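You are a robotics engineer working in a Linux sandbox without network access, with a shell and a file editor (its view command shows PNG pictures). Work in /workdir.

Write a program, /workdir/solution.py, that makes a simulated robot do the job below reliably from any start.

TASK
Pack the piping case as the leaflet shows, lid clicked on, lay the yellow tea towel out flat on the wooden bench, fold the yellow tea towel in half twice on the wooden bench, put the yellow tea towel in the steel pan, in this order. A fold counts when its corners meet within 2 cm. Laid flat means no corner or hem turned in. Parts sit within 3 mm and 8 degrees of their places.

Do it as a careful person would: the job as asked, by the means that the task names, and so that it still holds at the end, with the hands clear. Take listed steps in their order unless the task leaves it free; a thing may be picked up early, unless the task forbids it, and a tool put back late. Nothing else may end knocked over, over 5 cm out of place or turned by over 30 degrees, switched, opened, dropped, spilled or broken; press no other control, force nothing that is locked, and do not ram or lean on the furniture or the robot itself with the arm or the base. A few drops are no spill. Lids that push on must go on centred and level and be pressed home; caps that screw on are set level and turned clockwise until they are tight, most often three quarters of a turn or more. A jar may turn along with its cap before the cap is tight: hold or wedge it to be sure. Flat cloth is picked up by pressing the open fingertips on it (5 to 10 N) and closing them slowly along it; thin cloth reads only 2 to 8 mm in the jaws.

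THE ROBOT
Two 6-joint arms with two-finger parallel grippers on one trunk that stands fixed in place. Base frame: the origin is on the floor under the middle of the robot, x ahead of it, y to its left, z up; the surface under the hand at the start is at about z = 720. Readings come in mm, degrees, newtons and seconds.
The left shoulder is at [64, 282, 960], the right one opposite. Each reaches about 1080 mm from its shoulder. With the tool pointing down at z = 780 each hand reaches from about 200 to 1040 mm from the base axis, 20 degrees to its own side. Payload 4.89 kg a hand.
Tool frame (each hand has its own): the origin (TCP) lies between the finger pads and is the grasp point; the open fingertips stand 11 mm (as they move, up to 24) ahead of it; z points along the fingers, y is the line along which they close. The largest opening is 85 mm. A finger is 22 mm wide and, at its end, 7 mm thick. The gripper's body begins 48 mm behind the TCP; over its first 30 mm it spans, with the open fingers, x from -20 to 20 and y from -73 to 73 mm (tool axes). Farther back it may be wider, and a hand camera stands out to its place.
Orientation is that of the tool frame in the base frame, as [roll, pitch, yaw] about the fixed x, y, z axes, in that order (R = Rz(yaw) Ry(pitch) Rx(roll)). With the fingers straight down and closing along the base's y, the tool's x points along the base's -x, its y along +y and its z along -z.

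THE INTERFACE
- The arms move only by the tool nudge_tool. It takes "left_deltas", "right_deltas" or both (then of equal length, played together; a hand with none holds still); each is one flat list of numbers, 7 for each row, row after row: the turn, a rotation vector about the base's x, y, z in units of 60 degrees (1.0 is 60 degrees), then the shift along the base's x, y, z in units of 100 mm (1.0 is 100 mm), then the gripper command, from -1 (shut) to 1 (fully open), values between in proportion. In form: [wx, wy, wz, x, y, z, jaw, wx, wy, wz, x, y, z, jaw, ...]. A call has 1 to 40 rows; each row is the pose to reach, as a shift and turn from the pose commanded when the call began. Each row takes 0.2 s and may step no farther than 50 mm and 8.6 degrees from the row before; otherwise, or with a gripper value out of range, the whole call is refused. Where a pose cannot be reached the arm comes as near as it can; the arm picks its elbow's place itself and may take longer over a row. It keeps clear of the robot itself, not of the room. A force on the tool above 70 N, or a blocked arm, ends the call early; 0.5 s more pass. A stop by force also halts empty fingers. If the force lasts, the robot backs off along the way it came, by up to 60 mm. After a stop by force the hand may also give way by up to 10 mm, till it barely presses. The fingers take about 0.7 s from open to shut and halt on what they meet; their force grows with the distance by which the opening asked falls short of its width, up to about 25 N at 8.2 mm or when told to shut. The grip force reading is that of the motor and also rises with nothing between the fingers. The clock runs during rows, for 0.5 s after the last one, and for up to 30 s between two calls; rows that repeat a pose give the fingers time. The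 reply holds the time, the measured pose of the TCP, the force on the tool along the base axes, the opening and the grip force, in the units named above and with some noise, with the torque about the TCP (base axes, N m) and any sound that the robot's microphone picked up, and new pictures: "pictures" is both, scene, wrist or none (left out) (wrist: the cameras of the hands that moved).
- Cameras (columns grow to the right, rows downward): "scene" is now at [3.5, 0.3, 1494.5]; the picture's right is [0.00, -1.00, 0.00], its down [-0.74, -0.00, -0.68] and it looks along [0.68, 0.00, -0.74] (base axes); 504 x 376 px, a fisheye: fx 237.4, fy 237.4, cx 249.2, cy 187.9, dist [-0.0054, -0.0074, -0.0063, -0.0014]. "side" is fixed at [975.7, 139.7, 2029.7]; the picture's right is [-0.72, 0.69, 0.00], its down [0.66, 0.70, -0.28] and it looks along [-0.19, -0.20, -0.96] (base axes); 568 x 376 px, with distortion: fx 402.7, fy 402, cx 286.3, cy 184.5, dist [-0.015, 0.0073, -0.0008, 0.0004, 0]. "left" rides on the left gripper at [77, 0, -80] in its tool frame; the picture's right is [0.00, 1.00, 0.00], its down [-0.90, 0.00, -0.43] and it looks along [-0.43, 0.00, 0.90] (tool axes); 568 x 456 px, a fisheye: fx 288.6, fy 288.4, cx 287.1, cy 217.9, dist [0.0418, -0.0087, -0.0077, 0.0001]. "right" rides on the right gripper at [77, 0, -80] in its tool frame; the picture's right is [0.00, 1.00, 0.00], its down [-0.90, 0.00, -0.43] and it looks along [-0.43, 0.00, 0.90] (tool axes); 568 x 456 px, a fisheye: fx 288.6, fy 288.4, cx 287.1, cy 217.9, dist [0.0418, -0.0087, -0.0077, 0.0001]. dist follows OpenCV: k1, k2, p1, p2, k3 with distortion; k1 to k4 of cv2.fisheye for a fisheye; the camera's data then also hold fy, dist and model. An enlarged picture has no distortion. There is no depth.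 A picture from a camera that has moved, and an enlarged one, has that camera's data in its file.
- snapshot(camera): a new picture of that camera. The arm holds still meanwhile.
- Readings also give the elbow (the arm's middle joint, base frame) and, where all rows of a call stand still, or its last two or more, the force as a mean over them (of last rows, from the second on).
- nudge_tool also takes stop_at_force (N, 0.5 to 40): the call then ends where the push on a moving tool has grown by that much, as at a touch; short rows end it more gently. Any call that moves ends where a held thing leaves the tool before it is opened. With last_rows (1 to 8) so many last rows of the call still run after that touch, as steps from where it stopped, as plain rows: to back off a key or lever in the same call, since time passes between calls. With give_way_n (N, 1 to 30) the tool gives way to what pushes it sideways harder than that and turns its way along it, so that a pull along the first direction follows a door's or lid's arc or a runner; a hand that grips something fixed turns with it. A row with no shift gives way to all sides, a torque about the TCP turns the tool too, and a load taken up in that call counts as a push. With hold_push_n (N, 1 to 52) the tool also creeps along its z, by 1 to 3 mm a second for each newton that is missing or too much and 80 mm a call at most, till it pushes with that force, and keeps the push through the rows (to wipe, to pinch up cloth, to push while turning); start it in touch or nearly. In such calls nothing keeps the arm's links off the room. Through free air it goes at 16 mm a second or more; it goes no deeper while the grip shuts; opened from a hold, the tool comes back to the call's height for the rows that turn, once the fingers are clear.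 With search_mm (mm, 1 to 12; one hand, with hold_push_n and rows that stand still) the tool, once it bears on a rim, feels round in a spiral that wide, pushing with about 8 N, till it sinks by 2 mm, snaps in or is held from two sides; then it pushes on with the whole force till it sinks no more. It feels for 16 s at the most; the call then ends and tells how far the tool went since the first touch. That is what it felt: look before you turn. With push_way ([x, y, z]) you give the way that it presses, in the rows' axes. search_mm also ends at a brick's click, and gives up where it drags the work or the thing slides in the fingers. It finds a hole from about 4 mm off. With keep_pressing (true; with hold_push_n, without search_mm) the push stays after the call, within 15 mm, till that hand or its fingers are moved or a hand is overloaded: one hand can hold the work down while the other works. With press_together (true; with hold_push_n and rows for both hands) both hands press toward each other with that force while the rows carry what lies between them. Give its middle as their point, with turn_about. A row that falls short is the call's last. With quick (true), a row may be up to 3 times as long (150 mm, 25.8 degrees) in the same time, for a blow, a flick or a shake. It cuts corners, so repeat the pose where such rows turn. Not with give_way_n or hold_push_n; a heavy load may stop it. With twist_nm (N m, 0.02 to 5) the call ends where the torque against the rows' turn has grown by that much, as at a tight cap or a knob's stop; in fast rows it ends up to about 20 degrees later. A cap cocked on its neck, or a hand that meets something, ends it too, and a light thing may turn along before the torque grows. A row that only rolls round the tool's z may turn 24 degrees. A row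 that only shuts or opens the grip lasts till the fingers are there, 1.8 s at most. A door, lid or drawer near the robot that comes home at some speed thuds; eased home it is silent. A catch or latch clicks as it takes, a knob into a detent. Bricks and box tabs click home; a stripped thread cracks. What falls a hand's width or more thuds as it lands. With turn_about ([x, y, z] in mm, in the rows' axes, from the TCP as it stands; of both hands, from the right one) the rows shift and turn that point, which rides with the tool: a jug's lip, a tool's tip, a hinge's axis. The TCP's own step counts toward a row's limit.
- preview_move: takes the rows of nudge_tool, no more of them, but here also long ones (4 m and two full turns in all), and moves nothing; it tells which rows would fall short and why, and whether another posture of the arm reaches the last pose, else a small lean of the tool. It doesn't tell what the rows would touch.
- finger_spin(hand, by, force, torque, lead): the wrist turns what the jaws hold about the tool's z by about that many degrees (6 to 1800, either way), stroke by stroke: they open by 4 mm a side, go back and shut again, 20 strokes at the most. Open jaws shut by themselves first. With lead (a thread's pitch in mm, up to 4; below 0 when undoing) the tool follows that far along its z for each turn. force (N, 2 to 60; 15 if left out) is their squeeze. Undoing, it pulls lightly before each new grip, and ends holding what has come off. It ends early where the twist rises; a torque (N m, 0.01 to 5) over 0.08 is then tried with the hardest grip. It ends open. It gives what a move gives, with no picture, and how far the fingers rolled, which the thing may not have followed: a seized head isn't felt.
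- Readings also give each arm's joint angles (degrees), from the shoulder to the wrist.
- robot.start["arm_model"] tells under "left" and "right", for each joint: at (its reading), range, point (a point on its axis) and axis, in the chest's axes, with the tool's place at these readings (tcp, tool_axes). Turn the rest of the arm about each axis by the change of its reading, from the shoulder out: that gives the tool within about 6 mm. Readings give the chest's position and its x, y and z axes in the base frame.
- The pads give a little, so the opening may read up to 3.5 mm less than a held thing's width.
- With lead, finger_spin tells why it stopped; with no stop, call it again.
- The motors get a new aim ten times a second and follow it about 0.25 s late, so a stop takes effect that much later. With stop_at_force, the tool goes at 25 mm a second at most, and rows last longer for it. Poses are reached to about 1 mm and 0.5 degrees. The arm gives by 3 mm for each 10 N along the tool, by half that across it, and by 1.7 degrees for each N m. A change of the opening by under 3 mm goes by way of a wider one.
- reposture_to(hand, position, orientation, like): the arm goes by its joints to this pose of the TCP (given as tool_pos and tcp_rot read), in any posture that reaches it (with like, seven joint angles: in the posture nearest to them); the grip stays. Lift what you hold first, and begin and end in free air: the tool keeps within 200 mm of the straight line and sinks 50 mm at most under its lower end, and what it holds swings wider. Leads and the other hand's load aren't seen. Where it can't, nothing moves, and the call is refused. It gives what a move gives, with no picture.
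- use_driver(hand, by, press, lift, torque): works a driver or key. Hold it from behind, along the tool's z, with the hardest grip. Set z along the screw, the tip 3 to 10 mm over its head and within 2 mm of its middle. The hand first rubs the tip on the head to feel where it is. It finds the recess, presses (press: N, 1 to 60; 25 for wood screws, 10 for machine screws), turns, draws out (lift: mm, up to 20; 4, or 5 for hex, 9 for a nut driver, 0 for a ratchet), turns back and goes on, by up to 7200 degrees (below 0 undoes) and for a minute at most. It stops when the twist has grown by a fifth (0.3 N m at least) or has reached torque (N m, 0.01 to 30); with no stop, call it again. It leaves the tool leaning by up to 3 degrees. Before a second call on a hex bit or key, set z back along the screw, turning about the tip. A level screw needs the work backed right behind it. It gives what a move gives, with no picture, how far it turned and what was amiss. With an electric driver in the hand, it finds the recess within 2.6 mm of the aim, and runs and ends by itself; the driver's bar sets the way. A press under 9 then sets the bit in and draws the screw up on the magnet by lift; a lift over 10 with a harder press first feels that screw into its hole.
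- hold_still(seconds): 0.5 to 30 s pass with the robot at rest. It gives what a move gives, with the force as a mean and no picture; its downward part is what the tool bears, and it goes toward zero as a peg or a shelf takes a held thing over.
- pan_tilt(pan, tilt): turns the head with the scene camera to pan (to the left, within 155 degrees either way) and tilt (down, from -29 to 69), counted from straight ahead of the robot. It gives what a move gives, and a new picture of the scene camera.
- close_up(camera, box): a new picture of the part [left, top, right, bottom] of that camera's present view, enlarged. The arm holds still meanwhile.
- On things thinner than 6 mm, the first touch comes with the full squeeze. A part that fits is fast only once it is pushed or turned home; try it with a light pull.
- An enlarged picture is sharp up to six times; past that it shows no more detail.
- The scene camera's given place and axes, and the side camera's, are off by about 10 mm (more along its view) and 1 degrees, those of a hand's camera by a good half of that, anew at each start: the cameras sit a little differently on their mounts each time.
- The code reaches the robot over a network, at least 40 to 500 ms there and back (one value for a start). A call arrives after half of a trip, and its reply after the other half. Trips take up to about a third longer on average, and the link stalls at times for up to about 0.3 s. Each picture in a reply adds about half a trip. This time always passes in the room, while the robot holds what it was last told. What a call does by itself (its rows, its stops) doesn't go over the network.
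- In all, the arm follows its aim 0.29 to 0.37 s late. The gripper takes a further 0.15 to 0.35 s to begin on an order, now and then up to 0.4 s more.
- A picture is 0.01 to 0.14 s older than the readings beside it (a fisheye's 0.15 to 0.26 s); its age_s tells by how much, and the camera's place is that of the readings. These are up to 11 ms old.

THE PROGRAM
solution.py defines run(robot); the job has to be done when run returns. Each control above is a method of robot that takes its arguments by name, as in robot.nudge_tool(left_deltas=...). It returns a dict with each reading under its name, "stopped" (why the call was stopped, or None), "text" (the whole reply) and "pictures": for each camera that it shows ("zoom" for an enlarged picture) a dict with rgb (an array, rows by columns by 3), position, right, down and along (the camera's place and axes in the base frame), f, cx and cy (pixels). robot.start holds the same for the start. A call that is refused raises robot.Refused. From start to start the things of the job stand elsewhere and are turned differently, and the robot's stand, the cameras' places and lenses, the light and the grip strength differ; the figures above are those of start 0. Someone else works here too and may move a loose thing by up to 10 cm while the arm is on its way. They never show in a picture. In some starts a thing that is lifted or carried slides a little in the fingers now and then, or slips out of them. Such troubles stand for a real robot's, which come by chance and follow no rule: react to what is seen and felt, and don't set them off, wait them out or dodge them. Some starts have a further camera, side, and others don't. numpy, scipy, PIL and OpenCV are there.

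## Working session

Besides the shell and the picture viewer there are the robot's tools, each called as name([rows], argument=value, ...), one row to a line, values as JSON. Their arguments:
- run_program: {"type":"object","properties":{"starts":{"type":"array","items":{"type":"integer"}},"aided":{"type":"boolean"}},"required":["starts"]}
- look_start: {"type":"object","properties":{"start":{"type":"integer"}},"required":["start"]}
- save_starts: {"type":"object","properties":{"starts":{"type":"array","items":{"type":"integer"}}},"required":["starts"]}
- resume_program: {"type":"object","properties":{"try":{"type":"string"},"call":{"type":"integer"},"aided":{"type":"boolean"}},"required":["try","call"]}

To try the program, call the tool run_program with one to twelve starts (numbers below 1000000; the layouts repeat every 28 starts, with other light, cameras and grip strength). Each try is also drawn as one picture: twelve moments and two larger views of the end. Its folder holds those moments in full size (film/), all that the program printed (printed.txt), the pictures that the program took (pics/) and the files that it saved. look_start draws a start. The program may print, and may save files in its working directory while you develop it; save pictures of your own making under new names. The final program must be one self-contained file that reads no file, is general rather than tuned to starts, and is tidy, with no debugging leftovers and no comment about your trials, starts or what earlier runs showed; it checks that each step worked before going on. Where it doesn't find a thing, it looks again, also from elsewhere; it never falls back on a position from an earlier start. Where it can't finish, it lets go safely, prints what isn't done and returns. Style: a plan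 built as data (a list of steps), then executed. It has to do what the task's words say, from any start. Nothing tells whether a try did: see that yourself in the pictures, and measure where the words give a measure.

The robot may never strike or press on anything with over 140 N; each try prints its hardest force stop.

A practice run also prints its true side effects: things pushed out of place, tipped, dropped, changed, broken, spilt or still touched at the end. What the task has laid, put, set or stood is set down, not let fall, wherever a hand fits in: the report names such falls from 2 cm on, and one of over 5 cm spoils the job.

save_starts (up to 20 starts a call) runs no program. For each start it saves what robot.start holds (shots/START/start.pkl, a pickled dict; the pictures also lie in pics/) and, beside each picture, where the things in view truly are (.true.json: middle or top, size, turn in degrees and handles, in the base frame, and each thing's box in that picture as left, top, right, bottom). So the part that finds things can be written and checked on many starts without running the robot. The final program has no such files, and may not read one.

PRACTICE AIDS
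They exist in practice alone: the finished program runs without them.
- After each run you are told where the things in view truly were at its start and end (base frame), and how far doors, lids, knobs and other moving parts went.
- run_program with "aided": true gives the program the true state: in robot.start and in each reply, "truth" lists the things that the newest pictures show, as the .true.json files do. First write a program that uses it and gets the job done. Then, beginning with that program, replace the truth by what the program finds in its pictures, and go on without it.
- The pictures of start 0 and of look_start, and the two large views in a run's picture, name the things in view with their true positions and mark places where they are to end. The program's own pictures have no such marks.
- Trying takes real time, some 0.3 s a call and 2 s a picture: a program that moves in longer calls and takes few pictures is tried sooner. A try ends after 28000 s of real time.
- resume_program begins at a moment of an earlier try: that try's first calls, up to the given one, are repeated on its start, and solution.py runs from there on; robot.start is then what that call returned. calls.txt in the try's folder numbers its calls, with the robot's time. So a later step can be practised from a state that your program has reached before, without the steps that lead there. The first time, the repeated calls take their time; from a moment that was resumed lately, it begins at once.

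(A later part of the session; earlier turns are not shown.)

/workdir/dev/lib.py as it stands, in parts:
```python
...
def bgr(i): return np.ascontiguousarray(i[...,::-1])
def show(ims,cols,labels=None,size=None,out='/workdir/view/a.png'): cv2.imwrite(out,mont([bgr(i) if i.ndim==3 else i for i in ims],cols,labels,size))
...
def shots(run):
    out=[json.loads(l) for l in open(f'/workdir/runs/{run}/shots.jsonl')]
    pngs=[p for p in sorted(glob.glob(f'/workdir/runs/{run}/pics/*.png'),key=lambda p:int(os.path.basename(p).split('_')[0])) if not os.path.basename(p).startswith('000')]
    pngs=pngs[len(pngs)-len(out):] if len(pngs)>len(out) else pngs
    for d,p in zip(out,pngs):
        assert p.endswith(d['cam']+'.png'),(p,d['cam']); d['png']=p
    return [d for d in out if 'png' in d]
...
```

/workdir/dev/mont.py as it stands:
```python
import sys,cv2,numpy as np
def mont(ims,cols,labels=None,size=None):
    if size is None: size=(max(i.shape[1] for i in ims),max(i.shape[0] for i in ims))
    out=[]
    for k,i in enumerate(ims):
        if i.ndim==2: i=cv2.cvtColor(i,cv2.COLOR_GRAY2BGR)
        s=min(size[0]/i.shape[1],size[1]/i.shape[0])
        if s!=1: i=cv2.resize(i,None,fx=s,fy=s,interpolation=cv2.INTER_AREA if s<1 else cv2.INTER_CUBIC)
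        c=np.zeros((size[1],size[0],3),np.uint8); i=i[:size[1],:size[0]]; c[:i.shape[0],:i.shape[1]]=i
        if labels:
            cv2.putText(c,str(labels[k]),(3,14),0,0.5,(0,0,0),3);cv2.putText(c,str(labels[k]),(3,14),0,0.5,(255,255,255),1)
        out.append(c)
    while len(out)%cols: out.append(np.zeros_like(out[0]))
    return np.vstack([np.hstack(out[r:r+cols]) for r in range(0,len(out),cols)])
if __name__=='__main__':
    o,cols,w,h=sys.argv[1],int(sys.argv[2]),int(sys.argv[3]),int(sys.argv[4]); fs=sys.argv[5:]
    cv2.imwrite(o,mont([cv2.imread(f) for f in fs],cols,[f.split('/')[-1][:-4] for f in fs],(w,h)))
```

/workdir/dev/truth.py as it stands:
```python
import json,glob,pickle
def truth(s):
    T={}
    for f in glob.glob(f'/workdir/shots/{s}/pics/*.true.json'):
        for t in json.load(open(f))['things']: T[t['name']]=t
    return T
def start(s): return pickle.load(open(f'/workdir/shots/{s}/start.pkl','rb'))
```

```bash
cd /workdir; show(){ sed -n "/$2/,\$p" runs/031_start$1/log.txt | grep -v "snaps\|^  box\|casefit" | sed 's/ nudge//; s/ r[0-9]* / /' | cut -c1-150 | head -$3; }; echo 173; show 173 "purple tip on" 45; echo 189; show 189 "blue tip on" 42
```

```text
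173
===== put the purple tip on its peg
#103 t237  l10 [826.8, 62.3, 838.1] F[0.3, -0.7, 0.2] w85.4 g0.0 
PLAN purple left 59 [-0.13 -0.48 -0.87] None None
#105 t242  l17 [774.0, 96.7, 805.8] F[0.3, 0.1, 0.4] w37.2 g0.0 
#107 t244  l1 [773.1, 95.3, 796.2] F[-0.6, -1.1, 0.1] w37.2 g0.0 
#108 t246  l8 [774.1, 95.8, 757.6] F[0.2, -0.9, -0.4] w37.2 g0.0 
#109 t248  l2 [774.1, 95.9, 757.5] F[0.0, -0.02, 0.26] w26.4 g0.1 
#110 t250  l3 [774.1, 95.9, 757.7] F[0.04, 0.01, 0.47] w23.7 g39.8 
#111 t252  l5 [774.4, 95.8, 805.6] F[-0.3, 0.7, -0.8] w23.7 g39.8 
  inhand ([-0.0, 0.3, 0.0, -0.0], 0.77) ([-0.6, 0.3, 1.0, -0.4], 0.73) ([-0.7, 0.4, 1.0, -0.1], 0.84)
#113 t256  l14 [665.4, 360.2, 818.6] F[0.5, -0.1, -0.8] w23.7 g39.8 
  inhand ([-0.0, 0.1, -0.0, 0.0], 0.92) ([-0.0, 0.1, -0.2, 0.1], 0.92) ([2.7, -0.4, 4.8, -0.2], 0.86)
#115 t258  l3 [666.7, 358.6, 807.5] F[-3.5, -3.2, 33.2] w10.1 g39.9 
#116 t260  l7 [666.6, 358.0, 805.7] F[-0.3, -0.5, 0.4] w0.3 g28.8 stopped in row 3 (left hand): the force on the tool changed 
  short 35.0
MISSED Missed('the purple tip does not go on to its peg')
#117 t262  l3 [666.8, 358.1, 806.2] F[-0.03, -0.17, 0.11] w32.2 g0.1 
#118 t263  l1 [666.8, 358.1, 806.2] F[-0.08, 0.05, -0.21] w32.2 g0.1 
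#119 t267  l14 [683.4, 349.1, 852.5] F[-1.0, -0.2, 0.2] w85.3 g0.1 
  seated purple [-2.  -1.8  5.8] 0.33 1.0
#121 t271  l13 [391.4, 588.7, 1129.7] F[-0.1, -0.5, -0.5] w85.3 g0.1 
#122 t274  r13 [763.6, -429.5, 1050.4] F[-0.5, 0.3, -0.1] w85.2 g0.0 
#124 t277  r6 [865.0, -429.9, 1041.1] F[-0.4, 0.8, -0.4] w85.2 g0.1 
#126 t281  r11 [875.8, -79.1, 1041.4] F[-0.4, -0.5, 0.6] w85.2 g0.1 
#128 t284  r11 [762.1, -59.7, 1050.1] F[0.3, 0.2, 0.2] w85.2 g0.1 
#130 t289  r19 [390.1, -589.6, 1130.8] F[0.1, 0.0, 0.6] w85.2 g0.1 
#131 t293  l15 [767.7, 330.9, 1051.0] F[0.8, -0.1, 0.4] w85.3 g0.0 
#133 t296  l6 [871.6, 329.7, 1041.3] F[-0.1, -1.1, 0.6] w85.3 g0.1 
#135 t301  l9 [698.4, 341.1, 858.8] F[0.5, -0.4, -0.1] w85.3 g0.1 
#137 t303  l2 [696.6, 342.0, 859.5] F[0.1, 0.8, -0.1] w85.3 g0.0 
#139 t310  l13 [391.1, 589.5, 1129.6] F[0.2, 0.2, -0.1] w85.3 g0.1 
#140 t314  r15 [731.8, -383.5, 1049.8] F[0.8, -0.9, -0.2] w85.2 g0.0 
#142 t318  r10 [929.4, -387.8, 1049.9] F[-0.1, -0.6, 0.1] w85.2 g0.1 
#144 t321  r12 [908.4, -45.2, 1050.1] F[0.4, -0.4, 0.5] w85.2 g0.0 
#146 t327  r22 [541.8, -586.3, 1176.8] F[0.3, -0.3, 0.1] w85.2 g0.1 
#147 t329  r7 [389.6, -590.3, 1130.3] F[0.2, -0.1, 0.2] w85.2 g0.0 
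#148 t334  l20 [733.8, 7.2, 1049.9] F[-0.8, -0.9, 1.1] w85.3 g0.1 
#150 t338  l12 [738.1, 377.9, 1049.7] F[-0.6, -0.1, -0.6] w85.3 g0.1 
#152 t342  l10 [935.1, 371.0, 1050.9] F[0.1, -0.4, 0.5] w85.3 g0.0 
#154 t347  l22 [729.9, 114.4, 914.0] F[0.0, 0.1, 0.3] w85.3 g0.1 
#155 t350  l7 [663.1, 79.6, 889.6] F[-0.8, -0.5, 0.0] w85.3 g0.1 
#157 t352  l7 [830.1, 74.9, 890.2] F[-0.1, -1.0, 0.0] w85.3 g0.1 
#159 t356  l9 [664.1, 249.8, 889.5] F[0.1, 1.0, 0.8] w85.3 g0.1 
#161 t358  l7 [853.7, 246.7, 890.7] F[0.1, -0.6, 0.3] w85.3 g0.0 
#163 t362  l9 [665.3, 419.9, 890.3] F[0.1, 1.1, -0.1] w85.3 g0.1 
189
===== put the blue tip on its peg
#84 t173  l7 [492.0, 605.7, 844.7] F[0.1, 0.7, -0.2] w85.3 g0.0 
PLAN blue left 15 [-0.3  -0.17 -0.94] None None
#86 t176  l5 [440.5, 585.4, 805.3] F[0.1, 0.3, -1.0] w36.6 g0.1 
#88 t177  l1 [440.4, 585.5, 795.5] F[0.9, 0.1, -0.5] w36.6 g0.0 
#89 t179  l8 [440.5, 583.5, 756.6] F[0.3, 0.2, -0.4] w36.6 g0.1 
#90 t182  l2 [440.4, 583.4, 756.9] F[-0.02, 0.04, 0.22] w26.1 g0.1 
#91 t184  l3 [440.4, 583.4, 756.9] F[-0.17, -0.07, -0.01] w23.9 g29.0 
#92 t186  l5 [440.9, 583.9, 805.5] F[-0.6, -0.2, -0.5] w23.9 g28.6 
  inhand ([-0.0, -0.4, -0.0, 0.0], 0.29) ([0.4, -1.2, 0.0, 1.0], 0.43) ([8.7, -1.7, -3.7, 8.6], 0.48)
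#94 t189  l10 [312.0, 565.3, 805.9] F[0.7, 0.1, 0.5] w23.9 g28.8 
  inhand ([-0.0, -0.1, -0.0, 0.0], 0.5) ([0.5, -0.1, -1.3, -0.6], 0.54) ([1.7, -0.2, -3.2, -1.2], 0.51)
#96 t191  l3 [312.5, 565.9, 782.6] F[1.2, -0.3, 6.1] w23.9 g28.9 
#97 t192  l4 [312.5, 565.3, 768.5] F[0.8, -0.8, 0.4] w23.9 g28.9 stopped in row 4 (left hand): the force on the tool changed 
  short 11.4
MISSED Missed('the blue tip does not go on to its peg')
#98 t194  l4 [312.6, 565.6, 804.2] F[-0.6, -1.3, 0.0] w23.9 g28.7 
#99 t197  l10 [440.2, 584.4, 805.4] F[-0.4, -0.4, 0.8] w23.3 g28.5 
  inhand ([0.0, -0.4, 0.0, 0.0], 0.27) ([2.1, -0.4, -5.6, 6.8], 0.41) ([6.5, 0.0, -11.6, 0.4], 0.45)
#101 t199  l4 [441.6, 583.9, 762.4] F[-0.4, -0.1, -1.4] w23.3 g28.5 
#102 t200  l8 [441.3, 583.9, 760.9] F[0.9, -0.4, 0.3] w23.3 g28.7 stopped in row 3 (left hand): the force on the tool changed 
#103 t202  l3 [441.3, 583.9, 760.9] F[-0.01, -0.01, 0.06] w24.7 g0.0 
#104 t204  l3 [441.3, 583.9, 760.9] F[0.16, -0.09, -0.16] w45.0 g0.0 
#105 t206  l6 [440.5, 583.0, 809.2] F[-0.9, -0.4, -0.2] w45.0 g0.1 
#106 t208  l5 [487.5, 598.3, 845.8] F[0.5, -0.6, -0.7] w85.1 g0.1 
MISSED Blocked('no hand can get at the blue tip')
#108 t213  l19 [887.3, 144.4, 1047.8] F[1.0, 0.9, -0.3] w85.1 g0.2 
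#110 t218  l18 [918.6, 210.7, 1100.0] F[0.2, -0.5, -0.5] w85.1 g0.0 
#112 t222  l12 [827.0, 594.6, 1051.3] F[0.2, -0.5, -0.1] w85.1 g0.1 
#114 t224  l9 [676.2, 412.3, 1048.8] F[-0.5, -0.3, -0.1] w85.1 g0.2 
#116 t228  l12 [414.1, 673.3, 1051.2] F[-0.1, 0.2, -0.1] w85.1 g0.0 
#118 t231  l9 [579.5, 846.3, 1049.6] F[-0.4, 0.0, 0.0] w85.1 g0.0 
#120 t236  l12 [370.4, 546.6, 860.5] F[0.0, 0.2, -0.1] w85.1 g0.1 
#122 t238  l2 [372.9, 547.0, 859.7] F[0.4, -1.7, -0.1] w85.1 g0.1 
#124 t243  l7 [516.4, 625.7, 833.2] F[0.4, 0.1, -0.3] w85.1 g0.0 
MISSED Blocked('no hand can get at the blue tip')
#126 t248  l19 [890.0, 144.9, 1047.9] F[-0.3, 0.4, -0.4] w85.1 g0.1 
#128 t253  l18 [920.5, 210.7, 1099.4] F[-0.3, -0.6, -0.2] w85.1 g0.1 
#130 t256  l12 [824.8, 596.8, 1052.0] F[0.3, 0.9, 0.5] w85.1 g0.1 
#132 t259  l9 [677.2, 411.7, 1049.5] F[-0.3, 0.6, -0.1] w85.1 g0.0 
#134 t263  l12 [414.3, 672.2, 1048.8] F[0.5, 0.8, -0.4] w85.1 g0.0 
#136 t266  l9 [582.3, 844.4, 1051.1] F[-0.7, -0.6, -0.6] w85.1 g0.1 
```

```bash
cd /workdir; cat dev/lib.py; ls runs/031_start173/pics | sed -n 30,50p | tr '\n' ' '; grep -n "=====\|seated" runs/031_start173/log.txt | head -20; head -c 1500 runs/031_start173/printed.txt
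```

```text
import sys,glob,json,pickle,os
sys.path.insert(0,'/workdir/dev')
from truth import truth,start
from mont import mont
for f in sorted(glob.glob('/workdir/src/*.py')): exec(compile(open(f).read(),f,'exec'))
def bgr(i): return np.ascontiguousarray(i[...,::-1])
def show(ims,cols,labels=None,size=None,out='/workdir/view/a.png'): cv2.imwrite(out,mont([bgr(i) if i.ndim==3 else i for i in ims],cols,labels,size))
def loadpic(png):
    d=json.load(open(png[:-3]+'json')); d['rgb']=bgr(cv2.imread(png)); return d
class Still:
    """fake robot that only returns the start pictures"""
    def __init__(s,n): s.start=start(n)
    def snapshot(s,camera): return {'pictures':{camera:s.start['pictures'][camera]}}
def shots(run):
    out=[json.loads(l) for l in open(f'/workdir/runs/{run}/shots.jsonl')]
    pngs=[p for p in sorted(glob.glob(f'/workdir/runs/{run}/pics/*.png'),key=lambda p:int(os.path.basename(p).split('_')[0])) if not os.path.basename(p).startswith('000')]
    pngs=pngs[len(pngs)-len(out):] if len(pngs)>len(out) else pngs
    for d,p in zip(out,pngs):
        assert p.endswith(d['cam']+'.png'),(p,d['cam']); d['png']=p
    return [d for d in out if 'png' in d]
class Fake:
    def __init__(s,n): s.start=start(n%28)
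def mkrig(run): return Rig(Fake(int(run.split('start')[1])))
def mkview(rig,d):
    rig.reading=d['reading']; p=dict(d['pic']); p['rgb']=bgr(cv2.imread(d['png'])); return rig.view_of(d['camera'],p)
034_right.png 037_right.json 037_right.png 043_left.json 043_left.png 045_left.json 045_left.png 053_left.json 053_left.png 055_left.json 055_left.png 063_left.json 063_left.png 065_left.json 065_left.png 068_left.json 068_left.png 075_left.json 075_left.png 078_left.json 078_left.png 1:===== find the things of the job
34:===== put the brown tip on its peg
60:  seated brown [-3.2 -2.1  5.7] 0.73 1.0
61:===== put the pink tip on its peg
127:  seated pink [-1.1 -2.6  5.7] 0.68 1.0
128:===== put the purple tip on its peg
153:  seated purple [-2.  -1.8  5.8] 0.33 1.0
242:  seated purple [-2.2 -1.3  5.8] 0.31 1.0
341:  seated purple [-0.2 -1.7  5.8] 0.29 1.0
436:  seated purple [-1.1 -1.1  5.8] 0.31 1.0
546:  seated purple [-0.  -1.5  5.7] 0.27 1.0
659:  seated purple [-1.3 -1.3  5.7] 0.29 1.0
770:  seated purple [-0.9 -2.4  5.7] 0.33 1.0
885:  seated purple [-0.2 -1.9  5.7] 0.29 1.0
998:  seated purple [-0.9 -2.2  5.7] 0.29 1.0
Could not put the purple tip on its peg: the purple tip is not on its peg.
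Not done: put the purple tip on its peg; put the blue tip on its peg; put the teal tip on its peg; put the green tip on its peg; put the yellow tip on its peg; put the orange tip on its peg; put the red tip on its peg; click the lid on; lay the towel out flat; fold the towel in half; fold the towel in half again; put the towel in the pan.
```

```bash
cd /workdir; sed -n 61,127p runs/031_start173/log.txt | grep -v "snaps\|^  box" | sed 's/ nudge//; s/ r[0-9]* / /' | cut -c1-150 | grep -v "^#.*w85"; cat > /tmp/v.py <<'E'
exec(open('/workdir/dev/lib.py').read())
run=sys.argv[1]; ns=[int(a) for a in sys.argv[3:]]; cols=int(sys.argv[2])
S={d['n']:d for d in shots(run)}
ims=[bgr(cv2.imread(S[n]['png'])) for n in ns]
show(ims,cols,[str(n) for n in ns])
E
cp /tmp/v.py dev/v.py; python dev/v.py 031_start173 3 104 106 112 114 120 136
```

```text
===== put the pink tip on its peg
#49 t119  l9 [835.5, 108.3, 828.4] F[0.6, -0.5, -0.5] w84.7 g0.0 
PLAN pink left 12 [ 0.  0. -1.] [868.65698115 117.11536741 720.        ] -0.0
#51 t125  l20 [779.9, 138.5, 799.0] F[-0.1, -0.4, 0.1] w36.5 g0.0 
#53 t127  l1 [778.4, 135.4, 788.6] F[-0.4, -0.6, 0.6] w36.5 g0.1 
#54 t130  l8 [779.1, 136.4, 751.2] F[0.1, -0.3, 0.2] w36.5 g0.1 
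#55 t131  l2 [779.0, 136.5, 751.2] F[-0.18, 0.05, -0.05] w25.9 g0.1 
#56 t133  l3 [779.0, 136.5, 751.1] F[-0.14, 0.06, 0.16] w23.4 g40.1 
#57 t135  l5 [779.0, 136.8, 799.5] F[0.1, -1.0, 0.3] w23.4 g39.3 
  inhand ([0.0, 0.2, 0.0, -0.0], 0.49) ([-1.9, 0.9, 2.8, -1.3], 0.81) ([-2.3, 0.9, 3.1, -1.5], 0.81)
#59 t141  l20 [872.0, 114.5, 803.1] F[0.0, 0.4, -0.4] w23.4 g39.8 
  inhand ([-0.0, -0.4, -0.0, 0.0], 0.86) ([-0.9, -0.5, 0.3, -0.9], 0.87) ([-0.6, -0.5, -0.0, -1.1], 0.86)
#61 t143  l4 [873.6, 114.6, 765.2] F[0.3, 1.2, 0.3] w23.4 g39.7 
#62 t145  l7 [872.6, 114.3, 752.2] F[0.6, 0.2, -0.1] w23.4 g40.0 
#63 t147  l3 [872.6, 114.3, 752.4] F[0.21, -0.06, 0.07] w25.3 g0.0 
#64 t149  l3 [872.6, 114.3, 752.4] F[-0.01, 0.07, -0.13] w45.2 g0.1 
#65 t152  l6 [872.5, 114.4, 799.7] F[-0.3, 0.2, 0.0] w45.2 g0.1 
PLAN pink left 52 [ 0.54 -0.23 -0.81] [ 596.88967562 -105.74676855  720.        ] -70.0
#68 t156  l7 [862.8, 119.0, 796.4] F[-1.3, 0.5, -0.2] w37.3 g0.0 
#70 t158  l1 [862.6, 119.0, 786.8] F[-0.2, -0.1, -0.5] w37.3 g0.0 
#71 t161  l8 [862.5, 118.0, 748.8] F[-0.6, -0.6, -0.2] w37.3 g0.0 
#72 t163  l2 [862.1, 118.0, 748.3] F[0.02, 0.05, -0.08] w26.6 g0.1 
#73 t165  l3 [862.1, 118.1, 748.4] F[-0.01, -0.04, 0.17] w24.0 g39.2 
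#74 t166  l5 [862.4, 118.0, 796.4] F[-0.1, 0.3, -1.1] w24.0 g39.7 
  inhand ([-0.0, 0.1, -0.0, -0.0], 0.7) ([0.6, 0.2, -0.4, -3.3], 0.76) ([0.5, 0.2, -0.2, -3.6], 0.77)
#76 t174  l31 [587.3, -120.6, 788.8] F[0.0, -0.4, 0.2] w24.0 g39.6 
  inhand ([-0.0, 0.3, -0.0, -0.0], 0.34) ([-1.7, 1.2, -1.2, 0.1], 0.88) ([-1.7, 1.1, -1.1, -0.1], 0.9)
#78 t176  l4 [588.6, -120.9, 752.9] F[-0.1, -0.9, 0.2] w24.0 g39.5 
#79 t179  l8 [587.4, -121.0, 742.0] F[-0.1, -0.3, 1.7] w24.0 g39.7 stopped in row 8 (left hand): the force on the tool changed 
#80 t181  l3 [587.4, -121.0, 742.0] F[-0.08, -0.07, -0.05] w24.5 g0.2 
#81 t183  l3 [587.4, -121.0, 742.0] F[-0.01, -0.43, 0.06] w45.7 g0.0 
#82 t185  l6 [587.6, -121.6, 790.2] F[-0.2, -0.4, -0.8] w45.7 g0.1 
#83 t191  l25 [390.7, 589.9, 1129.7] F[0.6, 0.1, 0.0] w45.7 g0.1 
PLAN pink left 6 [ 0.  0. -1.] None None
#87 t207  l23 [598.9, -102.9, 794.9] F[0.6, 0.2, -0.2] w37.8 g0.2 
#89 t208  l1 [596.4, -103.4, 785.5] F[0.3, 1.0, -0.7] w37.8 g0.1 
#90 t211  l8 [596.2, -104.6, 746.5] F[0.3, 0.2, 0.4] w37.8 g0.1 
#91 t214  l2 [596.2, -104.6, 746.6] F[-0.13, -0.08, -0.03] w26.3 g0.0 
#92 t216  l3 [596.2, -104.6, 746.7] F[-0.06, -0.11, 0.06] w23.3 g39.9 
#93 t218  l5 [596.4, -105.4, 794.6] F[0.8, 0.0, -0.6] w23.3 g39.6 
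  inhand ([-0.0, 0.2, 0.0, -0.0], 0.8) ([-0.3, 0.2, 0.7, -2.9], 0.86) ([0.0, 0.2, 0.3, -3.4], 0.84)
#95 t223  l18 [664.7, 314.6, 807.9] F[-0.3, -0.2, 0.3] w23.3 g39.8 
  inhand ([-0.0, 0.5, -0.0, -0.0], 0.7) ([-0.6, 0.5, 0.0, -0.9], 0.67) ([-0.6, 0.6, -0.0, -0.7], 0.52)
  casefit [-0.3 -0.1  0. ] 1.0 0.83
#97 t224  l2 [664.4, 313.3, 784.2] F[-0.4, 0.2, -0.5] w23.3 g39.7 
#98 t226  l4 [664.6, 312.8, 767.7] F[-0.4, 2.2, 1.5] w23.3 g39.7 
#99 t229  l11 [664.2, 312.9, 760.7] F[-0.4, 3.2, 2.4] w23.3 g39.6 stopped in row 11 (left hand): the force on the tool changed
  short 0.3
#100 t231  l3 [663.5, 312.1, 760.6] F[0.38, 0.36, 0.07] w32.0 g0.0 
#101 t233  l6 [663.7, 312.4, 808.2] F[0.1, -1.0, 0.0] w32.0 g0.0 
  seated pink [-1.1 -2.6  5.7] 0.68 1.0
```

View /workdir/view/a.png

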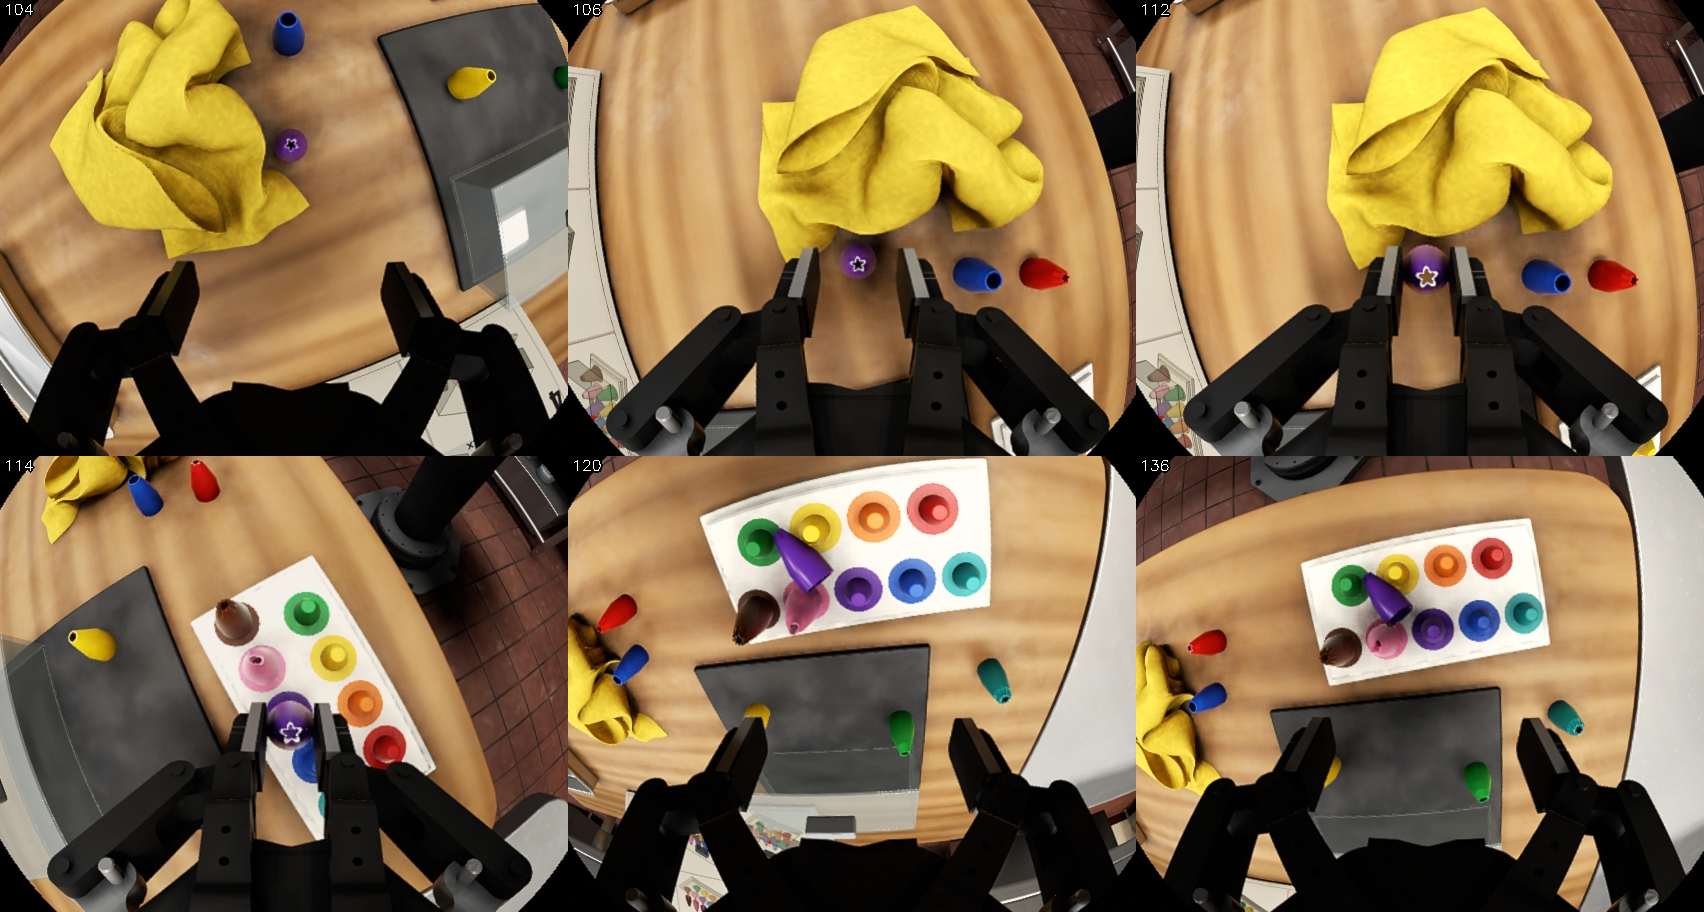

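```bash
cd /workdir; cat dev/folds.py | head -30; for r in 027 028 029 030 031; do echo == $r; for d in runs/${r}_start*; do python dev/sum.py $r ${d##*start} | grep -A1 "in half again" | grep -v "^--" | sed 's/== fold the towel in half again//' | tr '\n' ' ' | sed 's/#[0-9]* t[0-9]* o[0-9.]* z[0-9]*//g; s/| S/\n  S/g' | sed "s/^  S/${d##*start} S/" | grep S; done; done | cut -c1-170
```

```text
"""python dev/folds.py RUN : signed corner offsets after the folds (along = toward the hinge), top to bottom"""
import sys,re,glob,numpy as np
np.set_printoptions(suppress=True,linewidth=200)
for f in sorted(glob.glob(f'/workdir/runs/{sys.argv[1]}_start*/log.txt')):
    L=open(f).read().split('\n'); stage=''; s=f.split('start')[1].split('/')[0]; pin=[]; vary=''
    for i,l in enumerate(L):
        if l.startswith('====='): stage=l; pin=[]
        if l.startswith('VARY'): vary=l[5:]
        if l.startswith('SCHEME'): sch=l
        if l.startswith('  PINCH'): pin.append(l.split()[1][0]+l.split()[3])
        m=re.match(r'#(\d+)',l)
        if m: n=m[1]
        if l.startswith('TRUTH laid'): tips=np.array(eval(L[i+1].split('tips')[1]),float); C0=np.array(eval(re.search(r'corners (\[\[.*?\]\])',l)[1]),float)
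        if l.startswith('TRUTH watch'): C=np.array(eval(re.search(r'corners (\[\[.*?\]\])',l)[1]),float)
        if l.startswith('FOLD?'):
            a=tips[0]-tips[1]; a[2]=0; a/=np.linalg.norm(a); x=np.array([a[1],-a[0],0]); x*=np.sign(x@(tips.mean(0)-C.mean(0)))
            e=re.search(r'\} (\[.*?\]) (\S+) (edge)?',sch); tl=re.search(r'\{(.l.*)',sch.split(e[0])[1])
            head=f"{s} #{n} {e[2]:>4}{'E' if e[3] else ' '} {' '.join(pin)} {vary} "+re.sub(r'[ .]+',' ',l.split(']')[0][5:])+']'
            if 'again' in stage:
                o=np.argsort(-C[:,2]); y=a*np.sign(a@(tips.mean(0)-C.mean(0)))
                print('F2',head,'ord',''.join(map(str,o)),'along',np.round((C[o]-C[o[-1]])@x).astype(int),'in',np.round((C[o]-C[o[-1]])@y).astype(int),'gap',round(max(np.linalg.norm(p-q) for p in C for q in C)),'held',np.round((C0[o]-C0[o[-1]])@x).astype(int))
            else:
                out=[]
                for p,q in((0,1),(3,2)):
                    t,b=(p,q) if C[p,2]>C[q,2] else (q,p); out.append((round((C[t]-C[b])@x),round((C[t]-C[b])@a)))
                print('F1',head,out)
== 027
== 028
== 029
== 030
139 S122 rl [54 32 ] 0 edge 9 155 p2.2 p3.9 p2.0  [12 51 56 2 11 52] FOLD? [160 170 195 215 ] 
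140 S144 rl [22 24 ] 0 edge 9 157 p4.1 p5.3  [3 10 8 4 4 7] FOLD? [166 166 211 212 ] 
144 S218 rl [22 -8 ] 0 edge 9 156 p3.6 FAILED OutOfReach('a pose was out of reach')  
144 S219 rl [46 -8 ] 0 edge 9 156 p4.0 FAILED OutOfReach('a pose was out of reach') 
147 S127 lr [22 40 ] 0 edge 9 156 p6.2 p4.1  [9 7 7 9 8 11] FOLD? [162 164 209 210 ] 
153 S127 lr [21 32 ] 0 edge 9 158 p3.9 p6.0  [8 2 11 17 12 14] FOLD? [162 167 209 217 ]  
153 S131 lr [21 32 ] 0 edge 9 160 p3.3 p2.4  [284 324 18 37 314 295] FOLD? [211 222 244 348 ] 
154 S155 rl [22 32 ] 0 edge 9 155 p3.1 p5.8  [4 17 9 13 13 5] FOLD? [162 173 203 213 ]  
154 S153 rl [22 -0 ] 0 edge 9 150 p2.1 p3.7 p2.5  [43 14 10 49 17 50] FOLD? [152 184 208 230 ] 
165 S136 rl [53 32 ] 0 edge 9 155 p5.2 p4.5  [9 9 2 5 7 11] FOLD? [162 167 208 209 ] 
== 031
169 S138 lr [ 21 -24 ] 0 edge 9 157 p2.2 p1.8 p1.9 p3.1 p1.5 p2.6  [8 21 19 9 12 23] FOLD? [163 168 198 221 ]  
169 S138 lr [ 21 -24 ] 0 edge 9 157 p2.1 p2.5 p2.0 p3.7 p2.2 TIMEUP 
171 S164 rl [22 40 ] 0 edge 9 156 p2.6 p5.2 p5.9  [7 11 17 2 8 14] FOLD? [162 167 210 215 ] 
172 S224 rl [29 -8 ] 0 edge 9 157 p3.5 p5.9  [45 2 51 7 52 7] FOLD? [161 165 207 212 ] 
176 S208 rl [22 16 ] 0 edge 9 157 p6.6 p5.4  [5 7 7 4 8 6] FOLD? [164 165 208 214 ] 
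184 S147 rl [ 22 -24 ] 0 edge 9 156 p2.1 p2.5 p2.5 p2.7 p2.3  [192 236 47 5 193 235] FOLD? [204 212 252 278 ] 
194 S168 rl [22 32 ] 0 edge 9 158 p6.3 p4.8  [6 5 2 9 4 7] FOLD? [163 167 210 210 ] Traceback (most recent call last):
  File "/workdir/dev/sum.py", line 5, in <module>
    L=open(f'/workdir/runs/{r}_start{s}/log.txt').read().split('\n')
      ~~~~^^^^^^^^^^^^^^^^^^^^^^^^^^^^^^^^^^^^^^^
FileNotFoundError: [Errno 2] No such file or directory: '/workdir/runs/027_start122/log.txt'
Traceback (most recent call last):
  File "/workdir/dev/sum.py", line 5, in <module>
    L=open(f'/workdir/runs/{r}_start{s}/log.txt').read().split('\n')
      ~~~~^^^^^^^^^^^^^^^^^^^^^^^^^^^^^^^^^^^^^^^
FileNotFoundError: [Errno 2] No such file or directory: '/workdir/runs/028_start113/log.txt'
```

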